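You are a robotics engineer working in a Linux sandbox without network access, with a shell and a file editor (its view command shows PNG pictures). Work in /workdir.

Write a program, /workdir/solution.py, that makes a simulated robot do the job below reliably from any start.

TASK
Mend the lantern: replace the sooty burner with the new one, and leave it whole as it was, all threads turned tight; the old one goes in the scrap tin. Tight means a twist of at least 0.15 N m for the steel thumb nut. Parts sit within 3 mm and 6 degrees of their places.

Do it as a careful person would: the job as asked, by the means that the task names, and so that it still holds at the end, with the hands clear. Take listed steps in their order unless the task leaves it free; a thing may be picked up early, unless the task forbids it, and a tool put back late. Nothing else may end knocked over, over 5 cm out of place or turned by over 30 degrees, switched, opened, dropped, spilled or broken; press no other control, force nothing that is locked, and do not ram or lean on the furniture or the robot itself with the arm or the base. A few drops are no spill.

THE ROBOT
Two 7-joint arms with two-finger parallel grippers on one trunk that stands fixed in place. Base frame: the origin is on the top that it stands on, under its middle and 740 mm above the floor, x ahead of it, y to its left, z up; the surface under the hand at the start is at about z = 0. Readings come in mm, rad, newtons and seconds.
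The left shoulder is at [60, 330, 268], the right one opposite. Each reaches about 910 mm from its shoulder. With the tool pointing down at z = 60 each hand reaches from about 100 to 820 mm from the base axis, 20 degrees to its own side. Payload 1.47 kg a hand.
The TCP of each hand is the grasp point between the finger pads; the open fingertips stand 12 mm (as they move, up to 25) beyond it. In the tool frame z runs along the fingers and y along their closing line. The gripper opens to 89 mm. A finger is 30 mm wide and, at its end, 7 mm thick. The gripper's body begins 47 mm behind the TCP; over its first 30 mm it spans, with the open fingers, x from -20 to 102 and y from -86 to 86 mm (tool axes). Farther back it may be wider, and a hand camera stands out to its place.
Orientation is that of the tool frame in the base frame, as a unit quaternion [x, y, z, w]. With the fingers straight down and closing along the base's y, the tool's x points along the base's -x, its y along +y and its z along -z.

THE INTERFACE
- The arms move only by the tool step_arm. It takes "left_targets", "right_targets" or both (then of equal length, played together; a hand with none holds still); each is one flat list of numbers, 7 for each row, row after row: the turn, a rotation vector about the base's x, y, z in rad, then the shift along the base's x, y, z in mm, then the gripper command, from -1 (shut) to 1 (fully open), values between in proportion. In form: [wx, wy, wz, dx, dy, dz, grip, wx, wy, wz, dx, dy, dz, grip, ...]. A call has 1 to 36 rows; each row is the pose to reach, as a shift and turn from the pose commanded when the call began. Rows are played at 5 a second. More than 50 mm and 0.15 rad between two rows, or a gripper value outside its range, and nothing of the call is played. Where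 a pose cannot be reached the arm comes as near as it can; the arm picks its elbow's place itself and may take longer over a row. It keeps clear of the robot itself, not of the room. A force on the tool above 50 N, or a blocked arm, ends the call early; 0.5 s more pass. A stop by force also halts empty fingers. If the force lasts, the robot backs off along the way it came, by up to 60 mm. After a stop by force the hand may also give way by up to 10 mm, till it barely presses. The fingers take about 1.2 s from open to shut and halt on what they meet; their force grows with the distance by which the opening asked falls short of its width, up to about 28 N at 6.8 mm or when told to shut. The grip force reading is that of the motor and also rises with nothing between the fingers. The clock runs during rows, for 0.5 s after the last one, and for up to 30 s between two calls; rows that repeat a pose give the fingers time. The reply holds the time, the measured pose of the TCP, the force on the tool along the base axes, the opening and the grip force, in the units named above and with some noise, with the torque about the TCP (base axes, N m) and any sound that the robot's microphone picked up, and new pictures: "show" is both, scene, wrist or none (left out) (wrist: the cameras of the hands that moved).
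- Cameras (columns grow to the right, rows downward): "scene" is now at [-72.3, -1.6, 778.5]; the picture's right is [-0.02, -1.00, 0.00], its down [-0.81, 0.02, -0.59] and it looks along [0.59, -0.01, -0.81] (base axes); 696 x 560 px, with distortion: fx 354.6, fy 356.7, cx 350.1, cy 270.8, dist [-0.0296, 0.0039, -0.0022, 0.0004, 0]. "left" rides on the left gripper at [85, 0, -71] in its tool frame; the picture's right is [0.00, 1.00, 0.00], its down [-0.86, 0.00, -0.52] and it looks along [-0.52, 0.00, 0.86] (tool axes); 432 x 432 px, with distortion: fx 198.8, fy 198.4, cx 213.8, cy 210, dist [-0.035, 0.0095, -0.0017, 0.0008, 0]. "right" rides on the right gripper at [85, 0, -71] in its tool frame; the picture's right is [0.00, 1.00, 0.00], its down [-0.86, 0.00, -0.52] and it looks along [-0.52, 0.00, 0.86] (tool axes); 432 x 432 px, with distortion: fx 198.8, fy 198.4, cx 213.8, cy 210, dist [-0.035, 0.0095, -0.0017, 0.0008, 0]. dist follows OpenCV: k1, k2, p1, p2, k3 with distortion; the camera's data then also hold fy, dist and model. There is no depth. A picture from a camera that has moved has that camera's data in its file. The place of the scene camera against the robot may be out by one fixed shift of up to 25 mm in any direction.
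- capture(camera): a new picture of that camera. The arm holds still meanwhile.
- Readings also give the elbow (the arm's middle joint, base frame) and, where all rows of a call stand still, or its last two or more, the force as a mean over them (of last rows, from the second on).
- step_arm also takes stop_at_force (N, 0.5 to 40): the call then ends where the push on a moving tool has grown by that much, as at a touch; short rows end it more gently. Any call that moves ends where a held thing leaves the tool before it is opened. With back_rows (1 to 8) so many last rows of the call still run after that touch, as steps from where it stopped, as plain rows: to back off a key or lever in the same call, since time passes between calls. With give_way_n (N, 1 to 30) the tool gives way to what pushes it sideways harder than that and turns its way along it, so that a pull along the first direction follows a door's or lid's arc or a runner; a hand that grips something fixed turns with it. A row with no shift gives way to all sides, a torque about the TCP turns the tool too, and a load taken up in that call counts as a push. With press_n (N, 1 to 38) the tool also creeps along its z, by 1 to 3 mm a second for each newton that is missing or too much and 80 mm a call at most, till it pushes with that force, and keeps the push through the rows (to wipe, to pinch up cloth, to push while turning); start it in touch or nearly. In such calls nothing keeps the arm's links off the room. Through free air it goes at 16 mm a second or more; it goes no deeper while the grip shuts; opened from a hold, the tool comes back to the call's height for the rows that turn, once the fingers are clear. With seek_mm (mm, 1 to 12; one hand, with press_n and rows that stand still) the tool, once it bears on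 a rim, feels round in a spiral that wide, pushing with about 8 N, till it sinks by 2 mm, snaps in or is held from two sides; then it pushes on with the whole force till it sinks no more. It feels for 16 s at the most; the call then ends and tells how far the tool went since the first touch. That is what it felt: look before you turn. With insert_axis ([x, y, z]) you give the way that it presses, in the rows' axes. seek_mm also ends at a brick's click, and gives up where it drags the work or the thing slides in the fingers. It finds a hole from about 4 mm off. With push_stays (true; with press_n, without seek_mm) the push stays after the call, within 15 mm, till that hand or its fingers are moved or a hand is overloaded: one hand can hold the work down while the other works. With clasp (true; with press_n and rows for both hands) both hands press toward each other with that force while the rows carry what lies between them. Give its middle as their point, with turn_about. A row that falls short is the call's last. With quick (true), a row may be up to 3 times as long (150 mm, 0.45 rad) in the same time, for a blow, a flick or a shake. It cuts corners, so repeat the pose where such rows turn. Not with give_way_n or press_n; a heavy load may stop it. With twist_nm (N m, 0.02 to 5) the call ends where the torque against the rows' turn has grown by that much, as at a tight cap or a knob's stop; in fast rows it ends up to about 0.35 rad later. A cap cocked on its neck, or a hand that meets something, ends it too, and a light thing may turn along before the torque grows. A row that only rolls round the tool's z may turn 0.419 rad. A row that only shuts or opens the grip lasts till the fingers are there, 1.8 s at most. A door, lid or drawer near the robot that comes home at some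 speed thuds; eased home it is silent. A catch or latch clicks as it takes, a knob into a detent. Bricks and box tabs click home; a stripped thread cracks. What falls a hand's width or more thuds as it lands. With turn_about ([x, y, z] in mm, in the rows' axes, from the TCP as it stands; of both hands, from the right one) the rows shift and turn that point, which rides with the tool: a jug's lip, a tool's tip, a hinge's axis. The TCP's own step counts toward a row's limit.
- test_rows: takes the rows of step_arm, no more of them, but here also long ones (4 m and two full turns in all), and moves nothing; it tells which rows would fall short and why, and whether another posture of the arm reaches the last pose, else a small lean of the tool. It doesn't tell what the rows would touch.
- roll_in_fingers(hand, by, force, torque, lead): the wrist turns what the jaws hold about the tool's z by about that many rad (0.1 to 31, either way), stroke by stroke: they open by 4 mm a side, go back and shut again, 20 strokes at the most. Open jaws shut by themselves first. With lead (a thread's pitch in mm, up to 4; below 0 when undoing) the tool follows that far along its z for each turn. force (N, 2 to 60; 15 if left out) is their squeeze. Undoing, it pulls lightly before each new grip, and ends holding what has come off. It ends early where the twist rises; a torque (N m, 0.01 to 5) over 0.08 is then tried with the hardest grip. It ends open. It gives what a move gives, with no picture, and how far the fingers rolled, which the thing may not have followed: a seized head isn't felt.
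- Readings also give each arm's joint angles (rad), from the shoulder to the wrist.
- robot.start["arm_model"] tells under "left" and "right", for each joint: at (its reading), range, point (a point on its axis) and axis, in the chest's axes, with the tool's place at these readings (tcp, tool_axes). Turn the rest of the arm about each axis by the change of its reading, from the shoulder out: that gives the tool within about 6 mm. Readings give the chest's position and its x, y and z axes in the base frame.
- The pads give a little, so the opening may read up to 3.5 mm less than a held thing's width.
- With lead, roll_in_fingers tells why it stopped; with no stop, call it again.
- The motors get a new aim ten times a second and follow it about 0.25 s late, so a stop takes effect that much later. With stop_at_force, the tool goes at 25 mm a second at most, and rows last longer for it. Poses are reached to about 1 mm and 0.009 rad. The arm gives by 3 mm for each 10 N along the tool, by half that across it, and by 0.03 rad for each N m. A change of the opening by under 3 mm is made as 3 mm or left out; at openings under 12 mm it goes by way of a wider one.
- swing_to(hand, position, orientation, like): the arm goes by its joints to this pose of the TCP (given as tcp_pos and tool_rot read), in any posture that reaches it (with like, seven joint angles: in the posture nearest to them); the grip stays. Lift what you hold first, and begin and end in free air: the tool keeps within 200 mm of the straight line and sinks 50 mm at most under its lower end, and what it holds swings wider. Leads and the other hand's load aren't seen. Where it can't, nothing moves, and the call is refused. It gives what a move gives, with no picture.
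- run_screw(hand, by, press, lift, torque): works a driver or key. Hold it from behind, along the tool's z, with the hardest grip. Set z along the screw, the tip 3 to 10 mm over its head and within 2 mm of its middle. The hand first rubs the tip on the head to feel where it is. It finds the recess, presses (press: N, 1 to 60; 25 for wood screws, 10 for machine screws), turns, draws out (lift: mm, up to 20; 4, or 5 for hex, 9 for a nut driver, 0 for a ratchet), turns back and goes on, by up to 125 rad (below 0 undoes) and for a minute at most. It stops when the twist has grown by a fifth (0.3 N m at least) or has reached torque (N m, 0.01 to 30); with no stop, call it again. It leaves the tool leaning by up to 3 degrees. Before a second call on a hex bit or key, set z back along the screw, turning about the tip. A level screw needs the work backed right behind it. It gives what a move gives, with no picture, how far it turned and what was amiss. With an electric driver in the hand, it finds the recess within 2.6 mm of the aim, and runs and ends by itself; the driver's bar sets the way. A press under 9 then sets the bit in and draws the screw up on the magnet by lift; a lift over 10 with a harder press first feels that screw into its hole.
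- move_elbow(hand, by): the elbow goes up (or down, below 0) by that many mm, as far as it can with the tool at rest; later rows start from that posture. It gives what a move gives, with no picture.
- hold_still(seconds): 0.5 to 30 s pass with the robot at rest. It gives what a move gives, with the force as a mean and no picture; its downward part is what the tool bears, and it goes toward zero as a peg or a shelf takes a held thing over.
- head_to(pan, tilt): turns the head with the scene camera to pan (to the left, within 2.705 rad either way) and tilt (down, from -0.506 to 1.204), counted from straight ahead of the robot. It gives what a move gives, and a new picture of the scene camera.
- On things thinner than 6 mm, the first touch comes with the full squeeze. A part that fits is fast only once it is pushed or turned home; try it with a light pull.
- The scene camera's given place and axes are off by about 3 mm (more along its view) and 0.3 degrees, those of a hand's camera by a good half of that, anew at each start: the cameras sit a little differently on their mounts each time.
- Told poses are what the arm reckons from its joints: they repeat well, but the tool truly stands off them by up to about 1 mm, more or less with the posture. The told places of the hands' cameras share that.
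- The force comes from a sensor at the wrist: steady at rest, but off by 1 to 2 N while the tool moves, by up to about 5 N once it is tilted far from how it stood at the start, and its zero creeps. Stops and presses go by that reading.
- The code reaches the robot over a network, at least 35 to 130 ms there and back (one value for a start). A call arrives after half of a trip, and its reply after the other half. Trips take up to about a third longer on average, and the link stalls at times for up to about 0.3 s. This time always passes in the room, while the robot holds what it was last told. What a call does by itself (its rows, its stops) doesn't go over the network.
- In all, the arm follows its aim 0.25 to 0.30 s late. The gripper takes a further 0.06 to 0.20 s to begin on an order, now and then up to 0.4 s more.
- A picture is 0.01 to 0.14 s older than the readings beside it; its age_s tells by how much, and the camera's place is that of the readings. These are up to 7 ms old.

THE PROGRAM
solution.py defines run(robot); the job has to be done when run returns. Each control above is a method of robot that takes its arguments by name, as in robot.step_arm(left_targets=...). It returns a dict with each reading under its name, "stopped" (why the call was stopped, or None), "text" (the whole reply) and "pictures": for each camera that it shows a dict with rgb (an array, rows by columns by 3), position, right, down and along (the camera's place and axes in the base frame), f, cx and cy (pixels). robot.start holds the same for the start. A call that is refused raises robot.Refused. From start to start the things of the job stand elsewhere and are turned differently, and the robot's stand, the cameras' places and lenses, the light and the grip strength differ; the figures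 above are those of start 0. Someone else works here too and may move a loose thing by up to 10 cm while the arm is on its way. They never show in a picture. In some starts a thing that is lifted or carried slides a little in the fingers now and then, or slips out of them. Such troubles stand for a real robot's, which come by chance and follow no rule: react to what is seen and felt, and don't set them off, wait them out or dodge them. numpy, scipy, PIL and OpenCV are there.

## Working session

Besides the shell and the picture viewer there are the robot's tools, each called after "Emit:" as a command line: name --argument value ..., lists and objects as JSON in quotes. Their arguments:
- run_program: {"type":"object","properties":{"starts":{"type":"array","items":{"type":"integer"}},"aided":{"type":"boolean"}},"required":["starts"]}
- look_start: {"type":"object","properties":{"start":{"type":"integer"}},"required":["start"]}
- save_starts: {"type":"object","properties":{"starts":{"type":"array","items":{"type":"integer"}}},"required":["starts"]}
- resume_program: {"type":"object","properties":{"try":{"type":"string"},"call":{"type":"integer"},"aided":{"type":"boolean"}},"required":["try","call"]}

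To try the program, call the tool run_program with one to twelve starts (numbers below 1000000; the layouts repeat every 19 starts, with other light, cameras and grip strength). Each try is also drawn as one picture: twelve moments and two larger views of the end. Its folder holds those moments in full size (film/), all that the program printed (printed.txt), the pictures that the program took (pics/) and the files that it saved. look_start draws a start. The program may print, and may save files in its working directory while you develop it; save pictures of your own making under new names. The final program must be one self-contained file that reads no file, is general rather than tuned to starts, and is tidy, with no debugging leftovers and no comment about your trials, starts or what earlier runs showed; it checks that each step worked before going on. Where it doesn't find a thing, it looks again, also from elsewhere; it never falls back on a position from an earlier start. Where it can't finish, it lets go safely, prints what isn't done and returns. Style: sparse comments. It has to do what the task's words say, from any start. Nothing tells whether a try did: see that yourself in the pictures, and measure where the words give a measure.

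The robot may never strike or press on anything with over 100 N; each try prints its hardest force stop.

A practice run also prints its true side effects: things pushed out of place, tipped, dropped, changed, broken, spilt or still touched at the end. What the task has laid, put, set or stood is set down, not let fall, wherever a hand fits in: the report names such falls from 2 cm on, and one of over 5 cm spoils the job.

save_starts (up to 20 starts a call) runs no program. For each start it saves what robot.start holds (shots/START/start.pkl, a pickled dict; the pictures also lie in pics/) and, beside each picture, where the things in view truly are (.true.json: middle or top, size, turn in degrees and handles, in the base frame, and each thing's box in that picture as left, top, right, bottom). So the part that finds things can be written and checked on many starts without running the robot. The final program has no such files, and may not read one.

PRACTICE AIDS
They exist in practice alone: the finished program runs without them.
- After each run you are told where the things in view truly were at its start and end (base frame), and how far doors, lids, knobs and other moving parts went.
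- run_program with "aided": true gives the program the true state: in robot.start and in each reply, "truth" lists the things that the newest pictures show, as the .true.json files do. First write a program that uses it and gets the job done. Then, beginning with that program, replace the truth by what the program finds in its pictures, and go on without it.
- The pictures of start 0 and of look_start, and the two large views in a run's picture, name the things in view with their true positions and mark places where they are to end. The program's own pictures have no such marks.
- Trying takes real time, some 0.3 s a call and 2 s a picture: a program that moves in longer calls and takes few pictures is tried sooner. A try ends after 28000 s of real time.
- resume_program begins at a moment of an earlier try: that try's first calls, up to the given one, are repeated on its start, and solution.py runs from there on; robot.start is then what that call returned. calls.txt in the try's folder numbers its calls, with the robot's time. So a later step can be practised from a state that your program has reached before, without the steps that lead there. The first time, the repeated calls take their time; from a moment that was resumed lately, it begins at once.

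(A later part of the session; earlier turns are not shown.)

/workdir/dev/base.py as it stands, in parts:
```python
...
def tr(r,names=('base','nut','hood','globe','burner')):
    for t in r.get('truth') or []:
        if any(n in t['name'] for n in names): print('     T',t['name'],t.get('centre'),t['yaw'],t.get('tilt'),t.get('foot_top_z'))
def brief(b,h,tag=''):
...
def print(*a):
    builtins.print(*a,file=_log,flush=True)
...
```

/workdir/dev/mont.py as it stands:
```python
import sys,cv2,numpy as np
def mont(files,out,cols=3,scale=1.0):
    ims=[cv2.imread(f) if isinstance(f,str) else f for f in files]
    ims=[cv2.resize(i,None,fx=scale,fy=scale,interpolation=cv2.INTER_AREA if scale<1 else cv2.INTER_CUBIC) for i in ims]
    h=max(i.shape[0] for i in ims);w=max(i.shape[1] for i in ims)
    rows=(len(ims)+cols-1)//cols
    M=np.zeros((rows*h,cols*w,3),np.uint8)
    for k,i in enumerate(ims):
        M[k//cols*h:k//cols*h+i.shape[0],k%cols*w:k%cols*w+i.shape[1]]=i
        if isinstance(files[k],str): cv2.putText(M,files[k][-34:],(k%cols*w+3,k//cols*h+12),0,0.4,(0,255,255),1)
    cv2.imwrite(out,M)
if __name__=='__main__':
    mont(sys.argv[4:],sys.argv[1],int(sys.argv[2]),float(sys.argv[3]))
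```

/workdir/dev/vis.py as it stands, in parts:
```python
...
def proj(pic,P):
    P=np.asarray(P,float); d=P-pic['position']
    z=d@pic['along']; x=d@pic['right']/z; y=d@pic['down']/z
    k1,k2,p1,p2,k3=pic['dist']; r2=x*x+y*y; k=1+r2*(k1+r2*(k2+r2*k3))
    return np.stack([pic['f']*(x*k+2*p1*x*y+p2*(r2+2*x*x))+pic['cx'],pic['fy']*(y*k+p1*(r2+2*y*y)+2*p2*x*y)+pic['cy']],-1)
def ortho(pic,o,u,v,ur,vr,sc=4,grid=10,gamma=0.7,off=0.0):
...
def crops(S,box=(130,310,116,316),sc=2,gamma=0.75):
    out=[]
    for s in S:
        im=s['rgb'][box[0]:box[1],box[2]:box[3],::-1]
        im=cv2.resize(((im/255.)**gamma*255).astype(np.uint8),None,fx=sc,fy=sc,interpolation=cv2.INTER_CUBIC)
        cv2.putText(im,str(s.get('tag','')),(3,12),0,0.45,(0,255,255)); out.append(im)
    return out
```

```bash
cd /workdir && sed 's/stopped in row \([0-9]*\) (right hand): the force on the tool changed.*/STOP\1/; s/  */ /g; s/rot \[[^]]*\]//; s/cmd \[[^]]*\]//' runs/021_start*/log.txt | cut -c1-150
```

```text
 [('n base', [506.0, -82.0, 84.0], 179.0, 0)]
('cap', 35, 0) 15.9 [ 0.5 -0.1 0.4]   [0.13, 0.06, 0.03] [-0.01, 0.04, 0.0] 60.1 
up 20.2 [-0.1 0.4 -3.4]   [-0.02, -0.14, -9.6] [0.06, -0.02, 0.0] 51.2 
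 [('n base', [506.0, -82.0, 88.0], 179.0, 0)]
moved 24.2 [ 0. 0. -0.8]   [0.06, 0.07, -9.6] [0.0, -0.03, 0.0] 51.2 
 [('n base', [506.0, -82.0, 90.0], 179.0, 0)]
down 26.9 [-0.1 0.3 0.5]   [-0.62, 0.0, -6.87] [0.01, 0.0, 0.0] 51.2 
 [('n base', [506.0, -82.0, 84.0], 179.0, 0)]
('cap', 35, 25) 35.8 [0.6 0.3 0.6]   [0.06, -0.22, 0.22] [0.01, 0.05, 0.01] 60.1 
up 40.1 [ 0. 0.5 -3.1]   [0.21, -0.3, -9.43] [0.04, 0.12, 0.04] 51.2 
 [('n base', [505.0, -82.0, 88.0], 179.0, 0)]
moved 44.3 [-0.4 -0.4 -0.4]   [0.36, -0.18, -9.4] [-0.05, 0.14, 0.02] 51.2 
 [('n base', [505.0, -82.0, 91.0], 179.0, 0)]
down 46.9 [-0.5 0.5 0.8]   [-0.34, 0.19, -7.32] [-0.03, 0.08, 0.01] 51.2 
 [('n base', [506.0, -81.0, 84.0], 179.0, 0)]
('cap', 90, 25) 56.3 [ 0.4 0. -0.3]   [-0.12, 0.78, -0.06] [-0.11, 0.01, 0.0] 60.1 
up 60.8 [ 0.5 0. -0.4]   [-0.17, 0.66, -9.7] [-0.13, -0.01, -0.01] 51.5 
 [('n base', [506.0, -81.0, 91.0], 179.0, 0)]
moved 64.8 [ 0.1 -0.1 -0.5]   [-0.15, 0.6, -9.7] [-0.14, -0.01, -0.01] 51.5 
 [('n base', [506.0, -81.0, 91.0], 179.0, 0)]
down 67.4 [-0.2 0.3 0. ]   [-0.07, 0.69, -9.5] [-0.14, 0.0, -0.01] 51.5 
 [('n base', [507.0, -81.0, 84.0], 179.0, 0)]
('ring', 359.0, 0) 78.1 [0.4 0.4 0.4]   [-0.12, -0.13, 0.02] [-0.02, -0.04, 0.01] 19.5 
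up 82.1 [ 0.1 -0.3 -3.2]   [-0.18, 0.05, -9.69] [0.02, -0.06, 0.0] 4.0 
 [('n base', [507.0, -81.0, 88.0], 179.0, 0)]
moved 86.1 [ 0.3 0.2 -0.7]   [0.03, 0.07, -9.61] [-0.02, -0.04, 0.0] 4.0 
 [('n base', [507.0, -81.0, 91.0], 179.0, 0)]
down 88.7 [0.6 0.3 0.2]   [0.2, 0.18, -8.32] [-0.05, -0.09, 0.0] 4.0 
 [('n base', [507.0, -81.0, 84.0], 179.0, 0)]
('ring', 359.0, 25) 97.7 [0.8 0.6 0.1]   [0.07, -0.79, 0.09] [0.09, 0.05, 0.04] 20.1 
up 101.9 [ 1. 0. -3.5]   [0.1, -0.64, -9.39] [0.08, 0.13, 0.03] 4.0 
 [('n base', [507.0, -81.0, 88.0], 179.0, 0)]
moved 106.1 [ 0.1 -0.3 -1.2]   [0.32, -0.82, -9.32] [0.11, 0.15, 0.05] 4.0 
 [('n base', [507.0, -81.0, 91.0], 179.0, 0)]
down 108.7 [ 0.1 -0.1 0.2]   [0.36, -1.08, -8.07] [0.09, 0.14, 0.05] 4.0 
 [('n base', [507.0, -80.0, 84.0], 179.0, 0)]
 [('n base', [506.0, -82.0, 84.0], 179.0, 0)]
('cap', 35, 0) 17.9 [ 0.2 0.1 -0.3]   [0.0, 0.06, 0.19] [-0.01, -0.01, 0.0] 60.1 
up 22.5 [ 0. -0.1 -0.4]   [-0.04, -0.13, -9.7] [0.01, 0.04, -0.01] 51.2 
 [('n base', [505.0, -82.0, 92.0], 179.0, 0)]
moved 26.7 [ 0.3 -0.5 -0.7]   [0.08, 0.07, -9.58] [-0.01, -0.03, 0.0] 51.2 
 [('n base', [506.0, -82.0, 91.0], 179.0, 0)]
down 29.4 [-0.2 -0.1 -0.2]   [0.19, 0.08, -8.76] [0.01, 0.06, -0.02] 51.2 
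 [('n base', [506.0, -82.0, 84.0], 179.0, 0)]
('cap', 35, 25) 38.6 [ 0.3 0.3 -0.5]   [0.16, 0.11, 0.11] [-0.07, 0.05, 0.03] 60.1 
up 43.0 [ 0.1 0.3 -3.3]   [0.2, -0.04, -9.77] [-0.05, 0.07, 0.05] 51.2 
 [('n base', [505.0, -81.0, 87.0], 179.0, 0)]
moved 47.1 [-0.1 -0.1 0. ]   [0.17, 0.01, -9.63] [-0.08, 0.06, 0.03] 51.2 
 [('n base', [505.0, -82.0, 91.0], 179.0, 0)]
down 49.8 [-0.1 -0.3 1. ]   [-0.44, 0.2, -7.32] [-0.08, 0.04, 0.05] 51.2 
 [('n base', [506.0, -81.0, 84.0], 179.0, 0)]
('cap', 90, 25) 59.5 [ 0.5 -0.2 0.1]   [0.27, -0.07, 0.19] [0.01, 0.03, 0.06] 60.1 
up 64.1 [ 0.1 0.5 -3.3]   [0.19, -0.17, -9.76] [-0.04, 0.04, 0.06] 51.7 
 [('n base', [506.0, -81.0, 88.0], 179.0, 0)]
moved 68.3 [ 0. -0.3 -0.5]   [0.33, -0.16, -9.78] [0.0, 0.02, 0.05] 51.7 
 [('n base', [506.0, -82.0, 91.0], 179.0, 0)]
down 71.0 [0.4 0.2 0.3]   [0.2, -0.39, -8.68] [-0.01, 0.01, 0.06] 51.7 
 [('n base', [506.0, -81.0, 84.0], 179.0, 0)]
('ring', 359.0, 0) 81.6 [ 0.4 -0.2 -0.3]   [0.28, -0.09, 0.06] [0.02, 0.04, 0.0] 19.6 
up 85.6 [ 0.2 0.1 -3.7]   [0.23, -0.17, -9.73] [0.01, 0.04, -0.01] 4.1 
 [('n base', [506.0, -80.0, 88.0], 179.0, 0)]
moved 89.7 [ 0.2 -0.3 -0.2]   [0.22, -0.15, -9.56] [-0.01, 0.01, -0.01] 4.1 
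 [('n base', [506.0, -80.0, 92.0], 179.0, 0)]
down 92.4 [ 0.4 -0.6 0.2]   [0.25, -0.07, -9.57] [0.02, 0.03, 0.0] 4.1 
 [('n base', [507.0, -80.0, 84.0], 179.0, 0)]
('ring', 359.0, 25) 101.8 [ 0.1 0.3 -0.2]   [0.1, -0.04, -0.01] [-0.03, 0.03, 0.02] 20.0 
up 105.8 [ 0.1 -0.7 -0.8]   [0.14, -0.05, -9.81] [-0.02, 0.1, 0.01] 4.1 
 [('n base', [506.0, -80.0, 91.0], 179.0, 0)]
moved 110.0 [ 0.4 -0.8 -0.6]   [0.19, -0.09, -9.71] [-0.03, 0.09, 0.01] 4.1 
 [('n base', [506.0, -80.0, 91.0], 179.0, 0)]
down 112.6 [ 0.2 -0.2 -0.1]   [0.1, -0.05, -9.33] [0.0, 0.13, 0.03] 4.1 
 [('n base', [507.0, -79.0, 84.0], 179.0, 0)]
 [('n base', [506.0, -82.0, 84.0], 179.0, 0)]
('cap', 35, 0) 18.1 [0.5 0.3 0.1]   [0.0, -0.08, 0.38] [-0.02, -0.01, 0.0] 60.0 
up 22.5 [0.4 0.3 0.1]   [-0.16, -0.28, -9.46] [0.05, 0.01, 0.0] 51.2 
 [('n base', [506.0, -82.0, 91.0], 179.0, 0)]
moved 26.9 [-0.4 0.2 -0.4]   [0.17, -0.31, -9.48] [0.04, 0.03, -0.01] 51.2 
 [('n base', [505.0, -82.0, 91.0], 179.0, 0)]
down 29.7 [0.1 0.6 0.2]   [0.1, -0.43, -8.66] [0.08, 0.0, 0.0] 51.2 
 [('n base', [506.0, -82.0, 84.0], 179.0, 0)]
('cap', 35, 25) 39.2 [0.1 0.3 0.6]   [0.15, -0.35, 0.68] [0.03, 0.11, 0.02] 60.0 
up 43.7 [-0.2 0.1 -2.9]   [0.06, -0.1, -9.09] [-0.03, 0.09, -0.01] 51.2 
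 [('n base', [506.0, -82.0, 88.0], 178.0, 0)]
moved 47.9 [-0.4 0.2 -0.2]   [0.32, 0.06, -9.33] [-0.09, 0.11, -0.02] 51.2 
 [('n base', [506.0, -81.0, 91.0], 179.0, 0)]
down 50.7 [-0.3 0.5 1.1]   [0.87, 0.06, -6.62] [-0.02, 0.15, 0.02] 51.2 
 [('n base', [506.0, -80.0, 84.0], 179.0, 0)]
('cap', 90, 25) 60.6 [ 0.3 0.5 -0.1]   [0.86, 0.09, 0.02] [0.03, 0.1, 0.04] 60.0 
up 65.3 [ 0. 0.8 -3.1]   [0.41, -0.26, -9.85] [0.01, 0.03, 0.01] 51.6 
 [('n base', [506.0, -80.0, 88.0], 179.0, 0)]
moved 69.5 [-0.2 0. -0.5]   [0.59, -0.03, -9.31] [-0.04, 0.04, 0.01] 51.6 
 [('n base', [505.0, -81.0, 91.0], 179.0, 0)]
down 72.3 [0.1 0.4 0.3]   [1.13, 0.1, -9.35] [-0.12, 0.14, 0.06] 51.6 
 [('n base', [506.0, -80.0, 84.0], 179.0, 0)]
('ring', 359.0, 0) 83.2 [ 0.4 0.5 -0.2]   [-0.04, -0.06, 0.88] [0.04, 0.01, 0.0] 19.6 
up 87.3 [ 0.3 0.1 -0.3]   [0.14, -0.32, -9.27] [0.06, 0.06, -0.01] 4.0 
 [('n base', [506.0, -80.0, 91.0], 179.0, 0)]
moved 91.6 [-0.3 0.5 -0.5]   [0.18, -0.14, -9.4] [-0.02, 0.01, 0.0] 4.0 
 [('n base', [506.0, -80.0, 91.0], 179.0, 0)]
down 94.4 [0.1 0. 0.2]   [0.26, -0.33, -9.13] [0.04, 0.04, -0.01] 4.0 
 [('n base', [506.0, -80.0, 84.0], 179.0, 0)]
('ring', 359.0, 25) 104.1 [-0.1 0.2 -0.1]   [0.06, -0.51, 1.08] [0.08, 0.1, 0.04] 20.0 
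up 108.2 [-0.4 0.4 -0. ]   [-0.43, -0.25, -8.98] [0.02, 0.15, 0.0] 4.0 
 [('n base', [505.0, -80.0, 91.0], 179.0, 0)]
moved 112.5 [ 0.1 0. -0.2]   [0.07, -0.18, -8.48] [0.03, 0.17, 0.01] 4.0 
 [('n base', [506.0, -80.0, 91.0], 179.0, 0)]
down 115.3 [0.5 0.2 0.1]   [-0.4, -0.08, -8.41] [0.0, 0.13, -0.02] 4.0 
 [('n base', [506.0, -80.0, 84.0], 179.0, 0)]
```

```bash
cd /workdir
python - <<'E'
import sys,pickle; sys.path.insert(0,'dev')
from vis import *; from mont import mont
A=pickle.load(open('runs/010_start17/shots.pkl','rb')); B=pickle.load(open('runs/011_start17/shots.pkl','rb'))
print([(i,s['tag']) for i,s in enumerate(A)]); print([(i,s['tag']) for i,s in enumerate(B)])
def side(s,o,ur,vr,sc):
    d=np.array(o)-s['position']; d[2]=0; d/=np.linalg.norm(d); u=np.array([d[1],-d[0],0])
    return ortho(s,o,u,[0,0,1],ur,vr,sc)
Bn=np.array([489,98,0.])+6*np.array([np.cos(np.radians(-46)),np.sin(np.radians(-46)),0])
ims=[side(A[8],Bn,(-50,50),(-25,65),5)]
for i in (2,4,5):
    c=proj(A[i],Bn+[0,0,20]).astype(int); ims+=crops([A[i]],(c[1]-62,c[1]+62,c[0]-68,c[0]+68),3.6)
sd=[s for s in B if s['tag']=='side']
L=[506.2,-81.7,0]
for i in (0,3,-1): ims.append(side(sd[i],L,(-90,90),(-40,175),2.3))
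s=[s for s in B if s['tag']=='no burner'][-2]; ims+=crops([s],(60,300,96,336),2)
mont(ims,'dev/a.png',4)
E
```

```text
[(0, 'new burner'), (1, 'new burner'), (2, 'new burner'), (3, 'new burner'), (4, 'new burner'), (5, 'new burner'), (6, 'new burner'), (7, 'new burner side'), (8, 'new burner side'), (9, 'over'), (10, 'above nut'), (11, 'near nut'), (12, 'stroke'), (13, 'stroke'), (14, 'stroke'), (15, 'stroke'), (16, 'nut held low'), (17, 'nut held'), (18, 'nut over table'), (19, 'nut let go'), (20, 'nut on table'), (21, 'nut on table far'), (22, 'over'), (23, 'above nut'), (24, 'near nut'), (25, 'stroke'), (26, 'stroke'), (27, 'stroke'), (28, 'stroke'), (29, 'nut held low'), (30, 'nut held'), (31, 'nut over table'), (32, 'nut let go'), (33, 'nut on table'), (34, 'nut on table far'), (35, 'no nuts'), (36, 'no nuts'), (37, 'hood gripped'), (38, 'hood held'), (39, 'hood over table'), (40, 'hood let go'), (41, 'hood on table'), (42, 'hood on table far'), (43, 'no hood'), (44, 'no hood'), (45, 'no hood')]
[(0, 'side'), (1, 'globe gripped'), (2, 'side'), (3, 'globe held'), (4, 'side'), (5, 'globe held'), (6, 'globe over table'), (7, 'globe let go'), (8, 'globe on table'), (9, 'globe on table far'), (10, 'side'), (11, 'scene'), (12, 'no globe'), (13, 'no globe'), (14, 'no globe'), (15, 'no globe'), (16, 'down'), (17, 'side'), (18, 'down'), (19, 'side'), (20, 'burner gripped'), (21, 'burner held'), (22, 'side'), (23, 'side'), (24, 'side'), (25, 'burner held'), (26, 'sooty over table'), (27, 'sooty let go'), (28, 'sooty on table'), (29, 'sooty on table far'), (30, 'no burner'), (31, 'no burner'), (32, 'no burner'), (33, 'no burner'), (34, 'no burner'), (35, 'side')]
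```

View /workdir/dev/a.png

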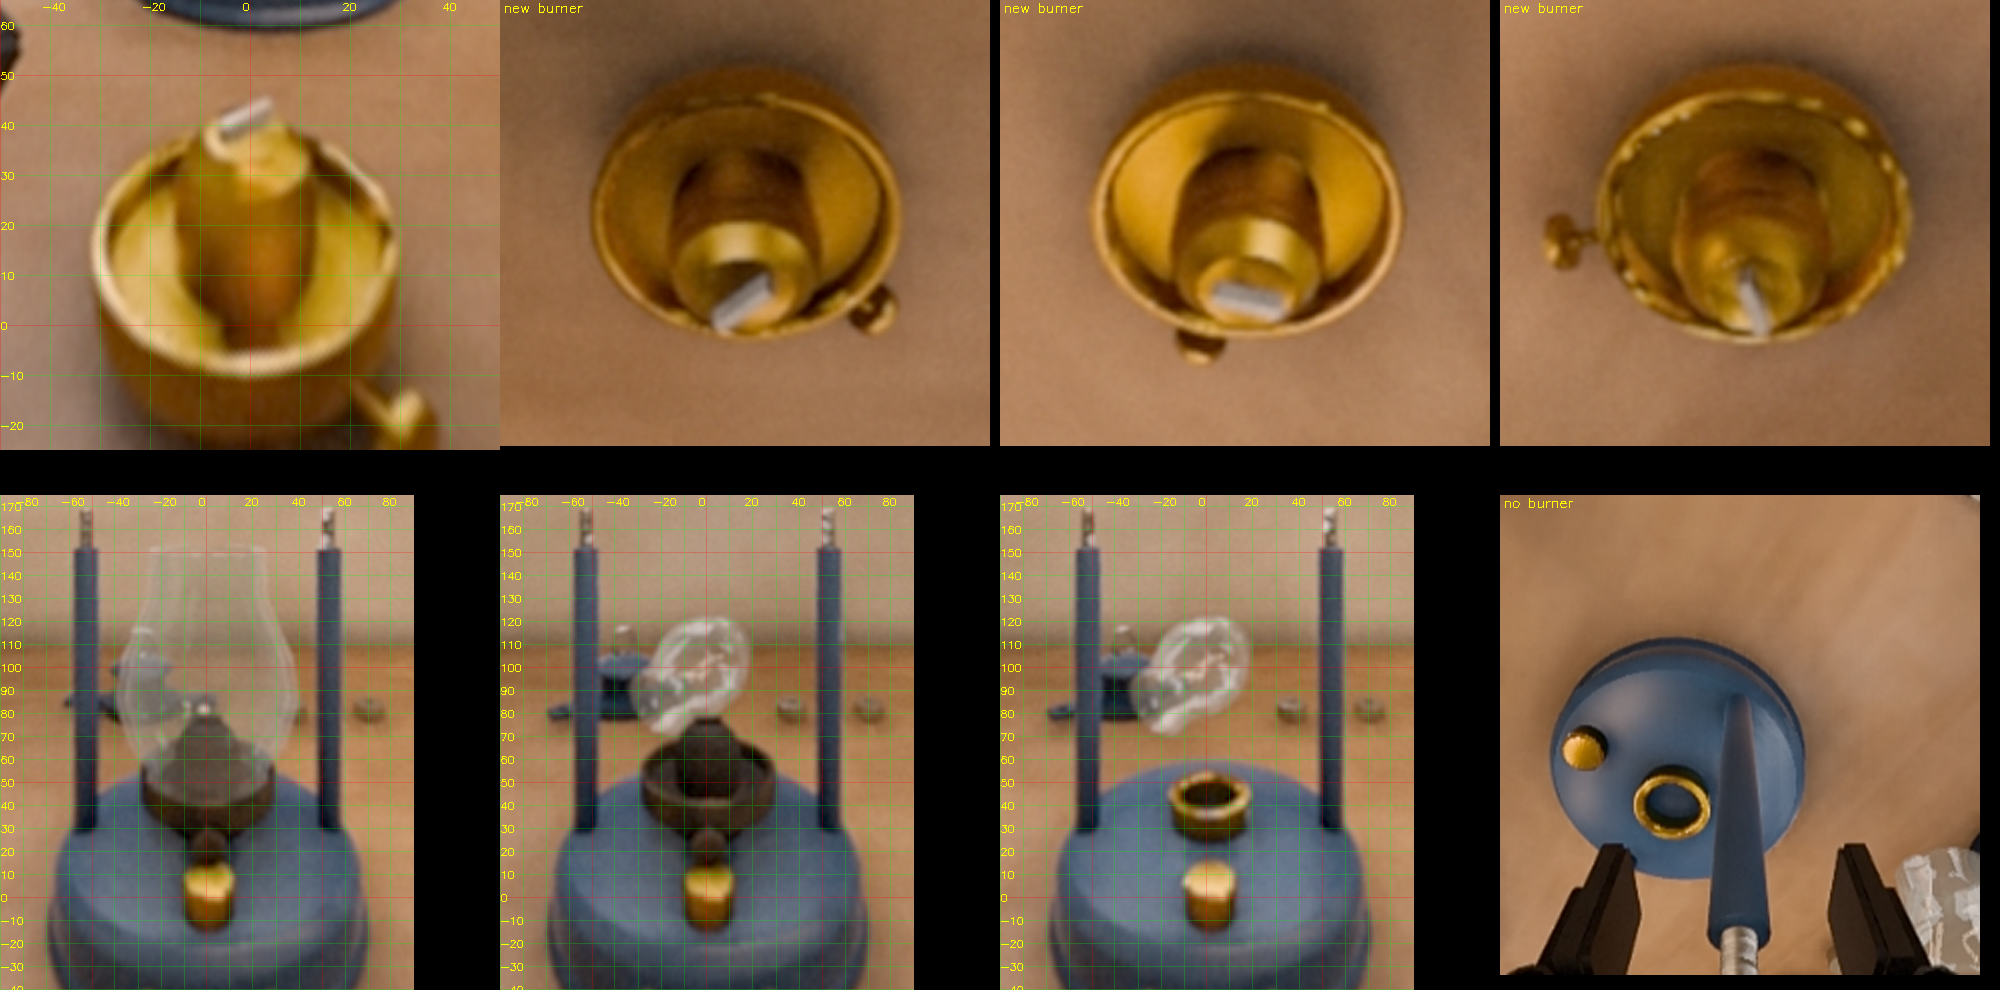

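```bash
mkdir -p /workdir/src && cd /workdir && cat > src/10_shapes.py <<'E'
"""Mend the lantern: take it apart, swap the burner, build it up again and tighten the nuts.

Lengths are in mm and angles in rad. A pose is a 4x4 matrix in the base frame.
"""
from functools import cached_property
from itertools import product

import cv2
import numpy as np
from scipy.ndimage import gaussian_filter1d, maximum_filter
from scipy.spatial import ConvexHull
from scipy.spatial.transform import Rotation

DEG = np.pi / 180
UP = np.array([0.0, 0.0, 1.0])
HANDS = ("left", "right")


class Trouble(Exception):
    """A step did not work."""


class Slipped(Trouble):
    """The held part has left the fingers."""


# ---------------------------------------------------------------- poses

def norm(v):
    return np.linalg.norm(v, axis=-1)


def wrap(angle):
    return (angle + np.pi) % (2 * np.pi) - np.pi


def pose(shift=(0, 0, 0), turn=(0, 0, 0)):
    T = np.eye(4)
    T[:3, :3] = cv2.Rodrigues(np.array(turn, float))[0]
    T[:3, 3] = shift
    return T


def standing(x, y, z=0.0, yaw=0.0):
    return pose((x, y, z), (0, 0, yaw))


def downward(x, y, z, yaw=0.0, lean=0.0):
    """Tool pose with the fingers down and the camera toward yaw; lean tips the fingers that way."""
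    return standing(x, y, z, yaw) @ pose(turn=(np.pi, 0, 0)) @ pose(turn=(0, lean, 0))


def raised(T, dz):
    return pose((0, 0, dz)) @ T


def backed(tool, distance):
    return tool @ pose((0, 0, -distance))


def yaw_of(T):
    return np.arctan2(T[1, 0], T[0, 0])


def tilt_of(T):
    return np.arccos(np.clip(T[2, 2], -1, 1))


def turn_between(A, B):
    return Rotation.from_matrix(B[:3, :3] @ A[:3, :3].T).as_rotvec()


def between(A, B, share):
    T = pose(turn=share * turn_between(A, B)) @ A
    T[:3, 3] = A[:3, 3] + share * (B[:3, 3] - A[:3, 3])
    return T


def gap(A, B):
    return norm(A[:3, 3] - B[:3, 3])


def apply(T, points):
    return np.asarray(points, float) @ T[:3, :3].T + T[:3, 3]


def circle(n):
    angles = np.arange(n) * 2 * np.pi / n
    return np.stack([np.cos(angles), np.sin(angles)], -1)


inverse = np.linalg.inv


# ---------------------------------------------------------------- shapes of the parts

class Solid:
    """A convex piece. `look` says how its outline shows; one that `hides` covers what is behind."""

    def __init__(self, look, points, hides=True, weight=1.0):
        self.look, self.points, self.weight = look, np.asarray(points, float), weight
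        self.planes = np.unique(ConvexHull(self.points).equations.round(5), axis=0) if hides else None

    def moved(self, T):
        return Solid(self.look, apply(T, self.points), self.planes is not None, self.weight)


def turned(look, *profile, **options):
    sides = 48 if max(r for r, _ in profile) > 15 else 20
    points = [(*(r * c), z) for r, z in profile for c in circle(sides)]
    return Solid(look, points, **{"hides": len(profile) > 1, **options})


def block(look, xs, ys, zs, **options):
    return Solid(look, list(product(xs, ys, zs)), **options)


def placed(solids, T):
    return [solid.moved(T) for solid in solids]


POST = 52.0
ON_EDGE = (np.pi / 2, 0, 0)
BASE = [
    turned("blue", (66, 0), (66, 4), (63, 6)),
    turned("blue", (63, 5), (63, 24), (58, 30), (17, 34)),
    turned("brass", (17, 33), (17, 45)),
    turned("edge", (12.5, 45)),
    turned("brass", (8.5, 30), (8.5, 43)).moved(pose((0, -48, 0))),
    *[piece.moved(pose((x, 0, 0))) for x in (POST, -POST) for piece in (
        turned("blue", (5, 30), (5, 151)),
        turned("steel", (3, 151), (3, 167)))],
]
HOOD = [
    turned("blue", (30.5, 0), (30.5, 10), (19, 16)),
    turned("blue", (19, 12), (19, 36)),
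    turned("blue", (26, 35), (26, 37), (8, 45)),
    block("blue", (-62, 62), (-8, 8), (7, 12)),
    turned(None, (12, -2), (12, 2)).moved(pose((0, 0, 56), ON_EDGE)),
]
HOLES = [turned("edge", (4, 12)).moved(pose((x, 0, 0))) for x in (POST, -POST)]
NUT = [
    turned("edge", (12, 3), (12, 15), weight=0.5),
    turned("edge", (11.6, 15)),
    turned("hole", (3, 15), weight=3.0),
]
BURNER = [
    turned("brass", (11, 0), (11, 9)),
    turned("brass", (29, 9), (29, 20)),
    turned("line", (28, 20)),
    turned("edge", (14, 14), (14, 34), (9, 39), weight=0.5),
    block("pale", (-6.5, 6.5), (-1, 1), (39, 42), weight=2.0),
    turned("brass", (6, 37), (6, 41), weight=2.0).moved(pose((0, 0, 11), ON_EDGE)),
]
GLOBE = [
    turned("pale", (25, 0), (34, 18), (38, 37), (34, 58), (26, 80), hides=False, weight=0.5),
    turned("line", (24, 100), weight=2.0),
    turned("line", (24, 0), weight=0.5),
]
TIN_RIM = [(sx * 51 + 9 * c[0], sy * 41 + 9 * c[1]) for sx in (-1, 1) for sy in (-1, 1) for c in circle(12)]
TIN = [Solid("pale", [(x, y, z) for x, y in TIN_RIM for z in (0, 28)])]


def fingers(opening):
    """The gripper as its own camera sees it, in the tool frame."""
    tip = np.interp(opening, (0, 24, 50, 70, 89), (25, 25, 22.7, 18.5, 12)) + 1.5
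    inner = opening / 2 - 1.2
    solids = [block(None, (-30, 31), (-60, 60), (-150, -45))]
    for side in (-1, 1):
        solids += [block(None, (-17, 17), (side * inner, side * (inner + 10)), (tip - 46, tip)),
                   block(None, (-12, 12), (side * inner, side * (inner + 17)), (tip - 46, tip - 8)),
                   block(None, (-19, 19), (side * (inner + 3), side * (inner + 50)), (tip - 90, tip - 34))]
    return solids
E
cat > src/20_sight.py <<'E'


# ---------------------------------------------------------------- fitting shapes to pictures

class Mount:
    """How a camera truly sits against its told place: a shift and a turn in its own axes."""

    def __init__(self, shift, turn):
        self.error = np.zeros(6)
        self.certainty = np.diag([shift ** -2.0] * 3 + [turn ** -2.0] * 3)


class View:
    """A picture with its camera. `screens` are (solids, pose) pairs that may hide other things."""

    def __init__(self, picture, mount, screens=()):
        self.rgb = np.asarray(picture["rgb"], np.float32)
        self.told = np.eye(4)
        self.told[:3] = np.array([picture[key] for key in ("right", "down", "along", "position")]).T
        self.focal = np.array([picture["f"], picture.get("fy", picture["f"])])
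        self.centre = np.array([picture["cx"], picture["cy"]]) + PIXEL_ORIGIN
        self.dist = picture.get("dist", (0, 0, 0, 0, 0))
        self.mount, self.screens = mount, list(screens)
        self.open = np.ones(self.rgb.shape[:2], np.float32)

    @property
    def camera(self):
        return self.told @ pose(self.mount.error[:3], self.mount.error[3:])

    def pixels(self, local):
        depth = np.maximum(local[..., 2], 1e-3)
        x, y = np.clip(local[..., 0] / depth, -3, 3), np.clip(local[..., 1] / depth, -3, 3)
        k1, k2, p1, p2, k3 = self.dist
        r2 = np.minimum(x * x + y * y, 3)
        k = 1 + r2 * (k1 + r2 * (k2 + r2 * k3))
        bent = np.stack([x * k + 2 * p1 * x * y + p2 * (r2 + 2 * x * x),
                         y * k + p1 * (r2 + 2 * y * y) + 2 * p2 * x * y], -1)
        return bent * self.focal + self.centre

    def project(self, points):
        return self.pixels(apply(inverse(self.camera), points))

    @cached_property
    def tones(self):
        """Log brightness, warmth (red over blue) and greenness."""
        r, g, b = np.moveaxis(np.log(cv2.GaussianBlur(self.rgb, (0, 0), 0.6) + 40), -1, 0)
        return np.dstack([(r + g + b) / 3, r - b, 2 * g - r - b])


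PIXEL_ORIGIN = 0.0


def sample(image, pixels):
    flat = pixels.reshape(-1, 2).astype(np.float32)
    grid = np.resize(flat, (len(flat) // 1024 + 1, 1024, 2))
    values = cv2.remap(image, grid, None, cv2.INTER_LINEAR)
    return values.reshape(-1, *image.shape[2:])[:len(flat)].reshape(*pixels.shape[:-1], *image.shape[2:])


def hidden(solids, eye, points):
    """Which points lie behind one of the solids, seen from eye."""
    covered = np.zeros(len(points), bool)
    for solid in solids:
        if solid.planes is None:
            continue
        rate = (points - eye) @ solid.planes[:, :3].T + 1e-9
        cross = -(solid.planes[:, :3] @ eye + solid.planes[:, 3] + 0.25) / rate
        enter = np.where(rate < 0, cross, 0).max(1)
        leave = np.where(rate > 0, cross, 1).min(1)
        covered |= np.maximum(enter, 0) < np.minimum(leave, 1)
    return covered


class Outline:
    """Points on the visible outlines of a shape, in its own frame, with their normals in the picture."""

    def __init__(self, shape, T, view, spacing=2.5):
        to_camera = inverse(view.camera) @ T
        rows, looks = [np.zeros((0, 6))], []
        for solid in shape:
            local = apply(to_camera, solid.points)
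            if solid.look is None or local[:, 2].min() < 5:
                continue
            order = cv2.convexHull((1e3 * local[:, :2] / local[:, 2:]).astype(np.float32), returnPoints=False)[:, 0]
            order = np.append(order, order[0])
            corners = solid.points[order]
            run = np.append(0, np.cumsum(norm(np.diff(view.pixels(local[order]), axis=0)) + 1e-6))
            stops = np.arange(spacing / 2, run[-1], spacing)
            side = np.searchsorted(run, stops) - 1
            along = corners[side + 1] - corners[side]
            points = corners[side] + along * ((stops - run[side]) / np.diff(run)[side])[:, None]
            way = view.pixels(apply(to_camera, points + 0.01 * along)) - view.pixels(apply(to_camera, points))
            way /= norm(way)[:, None] + 1e-12
            rows.append(np.c_[points, way[:, 1], -way[:, 0], np.full(len(points), solid.weight)])
            looks += [solid.look] * len(points)
        rows = np.vstack(rows)
        eye, world = view.camera[:3, 3], apply(T, rows[:, :3])
        keep = ~hidden(shape, apply(inverse(T), eye), rows[:, :3])
        self.whole = rows[keep, 5].sum()
        for solids, S in view.screens:
            keep &= ~hidden(solids, apply(inverse(S), eye), apply(inverse(S), world))
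        pixels = view.project(world)
        for reach in (-3, 3):
            keep &= sample(view.open, pixels + reach * rows[:, 3:5]) > 0.99
        self.view, self.looks = view, np.array(looks, str)[keep]
        self.points, self.normals, self.weights = rows[keep, :3], rows[keep, 3:5], rows[keep, 5]

    def strength(self, step, bend):
        """How well changes of tone across the outline (step: outward slope) suit each point's look."""
        light, warm, green = np.moveaxis(step, -1, 0)
        anything = np.sqrt(light ** 2 + warm ** 2 + green ** 2)
        kinds = {"blue": np.maximum(warm, 0) + 0.25 * abs(light),
                 "pale": 1.5 * np.maximum(warm, 0),
                 "brass": 0.6 * np.maximum(-warm - green, 0) + 0.5 * abs(light),
                 "hole": np.maximum(light, 0),
                 "line": 2 * np.maximum(-bend[..., 0], 0)}
        for look, value in kinds.items():
            anything = np.where(self.looks == look, value, anything)
        return anything

    def match(self, poses, blur):
        """Mean edge strength under the outline for each of many poses."""
        tones = cv2.GaussianBlur(self.view.tones, (0, 0), blur)
        to_camera = inverse(self.view.camera) @ poses
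        pixels = self.view.pixels(self.points @ to_camera[:, :3, :3].transpose(0, 2, 1) + to_camera[:, None, :3, 3])
        reach = self.normals * (0.6 + blur)
        inner, middle, outer = (sample(tones, pixels + k * reach) for k in (-1, 0, 1))
        strength = self.strength(outer - inner, outer + inner - 2 * middle)
        return strength / (strength + 0.15) @ self.weights

    def offsets(self, T, reach):
        """How far the nearest clear edge lies from each point, in pixels, and how clear it is."""
        steps = np.arange(-reach - 2, reach + 2.1, 0.5)
        pixels = self.view.project(apply(T, self.points)) + steps[:, None, None] * self.normals
        along = self.normals[:, ::-1] * (1, -1)
        tones = sum(sample(self.view.tones, pixels + k * along) for k in (-1, 0, 1)) / 3
        strength = self.strength(2 * gaussian_filter1d(tones, 1, 0, 1, mode="nearest"),
                                 4 * gaussian_filter1d(tones - tones.mean(0), 1.6, 0, 2, mode="nearest"))
        peaks = strength[1:-1] * ((strength[1:-1] >= strength[2:]) & (strength[1:-1] > strength[:-2]))
        best = np.argmax(np.sqrt(peaks) * np.exp(-0.7 * (steps[1:-1, None] / reach) ** 2), 0)
        index = np.arange(len(best))
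        before, top, after = (strength[best + k, index] for k in (0, 1, 2))
        fine = np.clip(0.25 * (after - before) / (2 * top - before - after + 1e-9), -0.25, 0.25)
        top = peaks[best, index]
        return steps[best + 1] + fine, top ** 2 / (top ** 2 + 0.04 ** 2)


ON_TABLE = (50, 50, 0, 0, 0, 1.0)
ROUND_ON_TABLE = (50, 50, 0, 0, 0, 0)


def search(shape, T, views, span, step, yaws=(0.0,)):
    """The best of the poses on a level grid about T."""
    shifts = np.arange(-span, span + step / 2, step)
    best, best_score = T, -1.0
    for yaw in yaws:
        middle = pose(turn=(0, 0, yaw)) @ T
        middle[:3, 3] = T[:3, 3]
        poses = np.repeat(middle[None], len(shifts) ** 2, 0)
        poses[:, :2, 3] += list(product(shifts, shifts))
        score, weight = np.zeros(len(poses)), 5.0
        for view in views:
            blur = max(0.5, 0.45 * step * view.focal[0] / gap(view.camera, T))
            outline = Outline(shape, middle, view, 2.5 + blur)
            if len(outline.points):
                score += outline.match(poses, blur)
                weight += outline.weights.sum()
        if score.max() / weight > best_score:
            best, best_score = poses[score.argmax()], score.max() / weight
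    return best, best_score


def refine(shape, T, views, freedom=ON_TABLE, reaches=(4, 3, 2, 1.5, 1.5), calibrate=False):
    """Draw the outline onto the pictures' edges. Returns the pose and the share of it that is met.

    freedom: how far the pose may be off, as shifts along and turns about its own axes.
    calibrate: the views are of one camera, whose mount is fitted too.
    """
    mount = views[0].mount
    prior = np.zeros((13, 13))
    prior[:6, :6] = np.diag((np.array(freedom, float) + 1e-6) ** -2)
    prior[6:12, 6:12] = mount.certainty if calibrate else 1e12 * np.eye(6)
    prior[12, 12] = 0.3 ** -2
    total, quality = np.zeros(13), 0.0
    for reach in reaches:
        normal, pull, met, seen, whole = prior.copy(), -prior @ total, 0.0, 0.0, 0.0
        for view in views:
            outline = Outline(shape, T, view)
            whole += outline.whole
            if len(outline.points) < 4:
                continue
            offset, clear = outline.offsets(T, reach)
            offset -= total[12]
            to_camera = inverse(view.camera) @ T
            local = apply(to_camera, outline.points)
            slope = ((view.pixels(local[:, None] + 0.01 * np.eye(3)) - view.pixels(local)[:, None])
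                     * outline.normals[:, None]).sum(-1) / 0.01
            own = slope @ to_camera[:3, :3]
            rows = np.c_[own, np.cross(outline.points, own), -slope, -np.cross(local, slope), np.ones(len(own))]
            weight = outline.weights * clear / (1 + (offset / (0.4 * reach)) ** 2) / 1.5 ** 2
            normal += rows.T @ (rows * weight[:, None])
            pull += rows.T @ (weight * offset)
            met += outline.weights @ (clear * (abs(offset) < 1.2))
            seen += outline.weights.sum()
        change = np.linalg.solve(normal, pull)
        total += change
        T = T @ pose(change[:3], change[3:6])
        if calibrate:
            mount.error = mount.error + change[6:12]
        quality = met / max(seen, 0.35 * whole, 1e-6)
    if calibrate:
        mount.certainty = inverse(inverse(normal)[6:12, 6:12])
    return T, quality
E
cat > dev/lib.py <<'E'
import glob,sys,pickle,json,time
sys.path.insert(0,'/workdir/dev')
exec(compile(''.join(open(f).read() for f in sorted(glob.glob('/workdir/src/*.py'))),'ALL','exec'))
from mont import mont
np.set_printoptions(suppress=True,precision=2,linewidth=160)
def load(run): return pickle.load(open(f'/workdir/runs/{run}/shots.pkl','rb'))
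_CT=np.eye(4); _CT[:3,:3]=Rotation.from_matrix(np.array([[0,1,0],[-0.856,0,-0.517],[-0.517,0,0.856]]).T).as_matrix(); _CT[:3,3]=[85,0,-71]
def mkview(s,mount,w=None):
    v=View(s,mount); v.tool=v.told@inverse(_CT)
    if w is not None: v.screens=[(fingers(w),v.tool)]
    return v
def truth(s,name,k=0):
    t=[t for t in s['truth'] if name in t['name']][k]; y=t['yaw']*DEG; c=np.array(t['centre'])
    if 'burner' in t['name']: c[:2]+=6*np.array([-np.sin(y),np.cos(y)])
    return standing(c[0],c[1],t['foot_top_z'][0],y)
def overlay(shape,T,v,size=480,pad=12,text='',res=True):
    o=Outline(shape,T,v); px=v.project(apply(T,o.points))
    if len(px)==0: px=v.project(T[None,:3,3]); res=False
    c=(px.min(0)+px.max(0))/2; half=(px.max(0)-px.min(0)).max()/2+pad; k=size/2/half
    M=np.array([[k,0,size/2-k*c[0]],[0,k,size/2-k*c[1]]])
    im=cv2.warpAffine(((v.rgb[...,::-1]/255)**0.75*255).astype(np.uint8),M,(size,size),flags=cv2.INTER_CUBIC)
    if res:
        off,cl=o.offsets(T,1.5)
        for p,f,q in zip(px,off,cl):
            cv2.circle(im,tuple(np.round(M@[*p,1]).astype(int)),1,(0,255,0) if abs(f)<1.2 and q>0.5 else (0,0,255),-1)
    cv2.putText(im,text,(3,13),0,0.45,(0,255,255)); return im
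def fmt(T): return f'({T[0,3]:.1f} {T[1,3]:.1f} {T[2,3]:.1f} y{yaw_of(T)/DEG:.1f} t{tilt_of(T)/DEG:.1f})'
E
cat > dev/v1.py <<'E'
from lib import *
import lib
A=load('010_start17');B=load('011_start17');C=load('018_start17');D=load('020_start17')
nuts=[s for x in (POST,-POST) for s in placed(NUT,pose((x,0,156)))]
hood=placed(HOOD,pose((0,0,144)))
m=Mount(1.5,0.003)
ims=[]
for shape,S,ws in ((BASE+hood,C[:4],(20,34,34,34)),(BASE,B[30:35],[60]*5)):
  for po in (-0.5,0.5,0):
    lib.PIXEL_ORIGIN=po
    m=Mount(1.5,0.003)
    V=[mkview(s,m,w) for s,w in zip(S,ws)]
    t=time.time(); T,q=refine(shape,truth(S[0],'base'),V,calibrate=True,reaches=(5,4,3,2,1.5,1.5,1.5)); print(po,fmt(T),q,m.error[:3],m.error[3:]/DEG,time.time()-t)
  ims+=[overlay(shape,T,v) for v in V[-4:]]
  for v in V: print('   ',fmt(refine(shape,T,[v])[0]))
mont(ims,'dev/a.png',4)
E
python dev/v1.py
```

```text
-0.5 (506.9 -80.5 -0.0 y-179.7 t0.0) 0.7874065572056902 [1.28 0.44 0.35] [ 0.28 -0.23 -0.24] 0.30466628074645996
0.5 (507.0 -80.4 -0.0 y-179.7 t0.0) 0.789155646090407 [1.37 0.7  0.03] [ 0.1  -0.01 -0.2 ] 0.28336501121520996
0 (507.0 -80.4 -0.0 y-179.7 t0.0) 0.7882205144246263 [1.32 0.57 0.21] [ 0.19 -0.12 -0.22] 0.2702031135559082
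    (506.6 -80.3 -0.0 y-179.8 t0.0)
    (506.9 -80.5 -0.0 y-179.5 t0.0)
    (507.1 -80.4 -0.0 y-179.7 t0.0)
    (506.9 -80.5 -0.0 y-179.7 t0.0)
-0.5 (505.9 -81.1 0.0 y179.8 t0.0) 0.6953732642390916 [ 0.1   0.14 -0.51] [0.08 0.06 0.11] 0.20830821990966797
0.5 (506.2 -81.2 -0.0 y179.1 t0.0) 0.678530115823761 [-0.44  0.17 -0.15] [-0.12  0.43  0.27] 0.21340250968933105
0 (506.1 -81.2 0.0 y179.3 t0.0) 0.6835761557133418 [-0.58  0.08 -0.26] [-0.03  0.33  0.22] 0.2047874927520752
    (506.0 -81.2 0.0 y179.5 t0.0)
    (506.1 -81.0 0.0 y179.8 t0.0)
    (506.4 -80.9 0.0 y-179.5 t0.0)
    (505.8 -80.8 0.0 y178.4 t0.0)
    (505.3 -81.1 0.0 y177.5 t0.0)
```

View /workdir/dev/a.png

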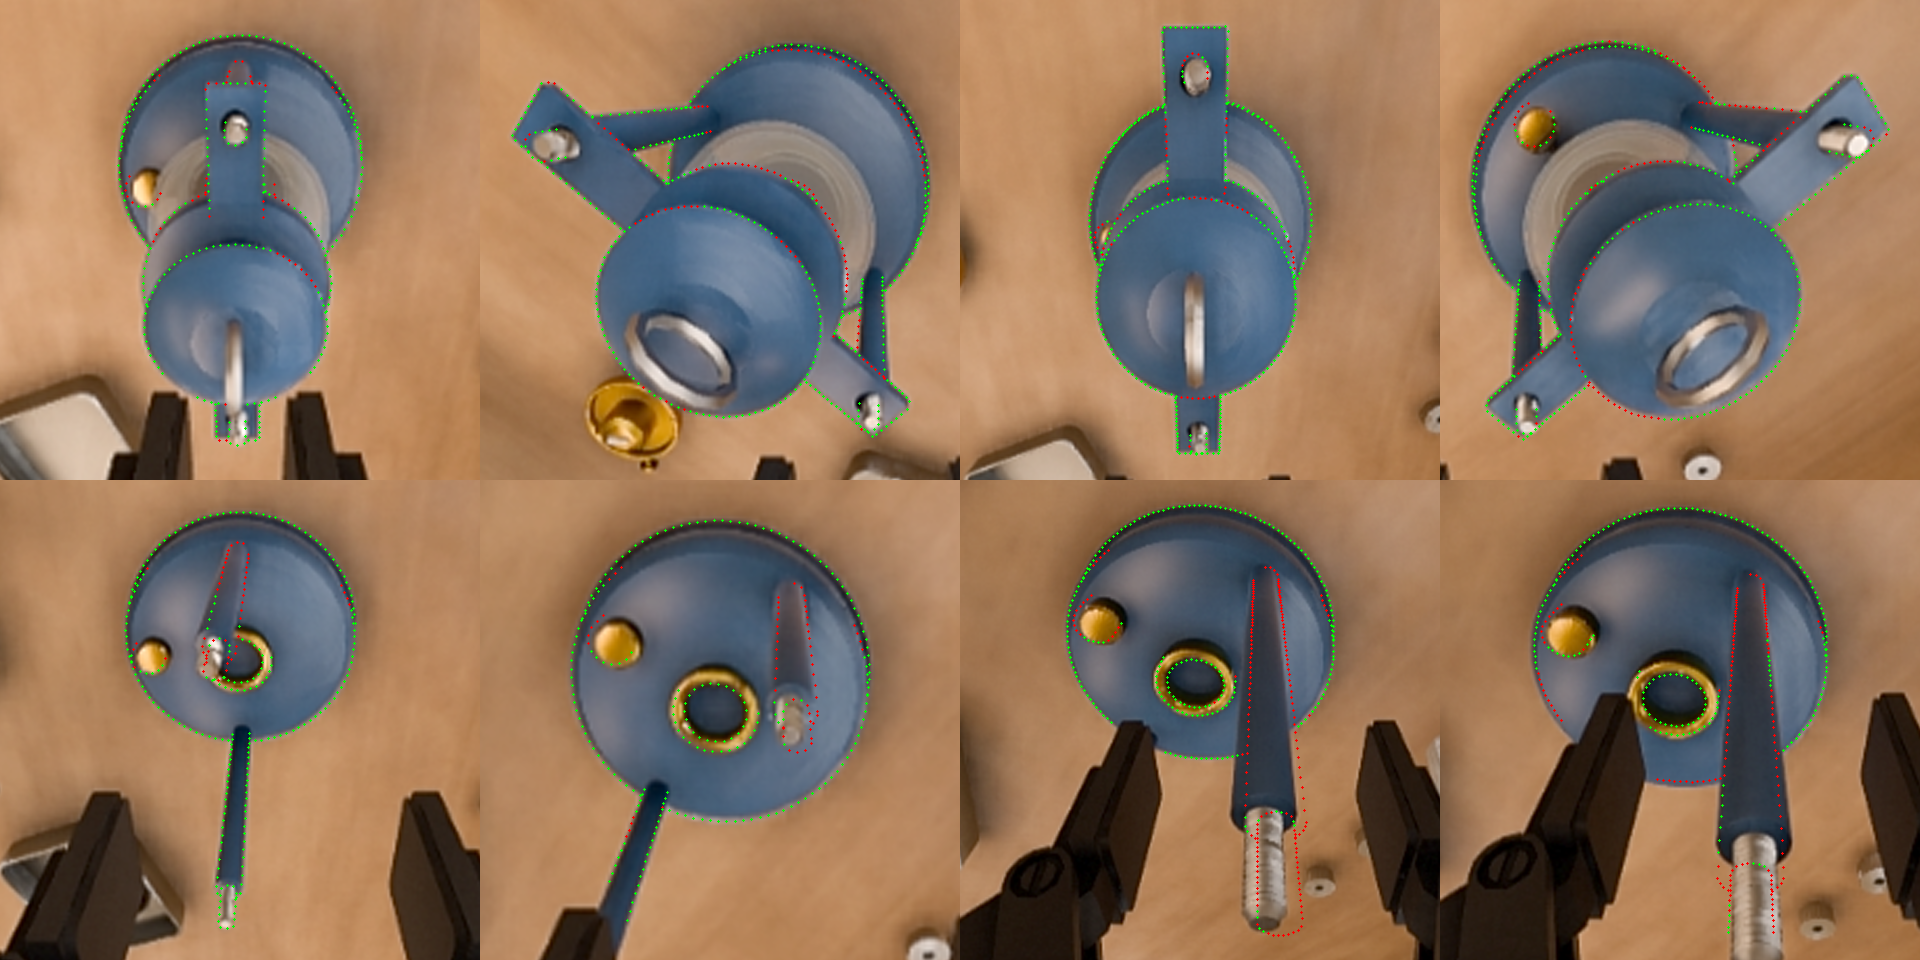

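```bash
cd /workdir && cat > dev/v2.py <<'E'
from lib import *
A=load('010_start17');C=load('018_start17');D=load('020_start17')
def fing(w,tip):
    i=w/2
    return [s for side in (-1,1) for s in (block('edge',(-15,15),(side*i,side*(i+7)),(tip-40,tip)),)]
ims=[]
s0=pickle.load(open('shots/4/start.pkl','rb'))
for s,w,tip in ((s0['pictures']['right'],88.8,12),(A[20],36,24.3),(D[2],64,20)):
    v=mkview(s,Mount(1,1))
    for res in (0,1):
        im=overlay(fing(w,tip)[:1],v.tool,v,size=600,pad=14,res=res); ims.append(im)
mont(ims[0::2]+ims[1::2],'dev/a.png',3)
E
python dev/v2.py
```

```text
(no output)
```

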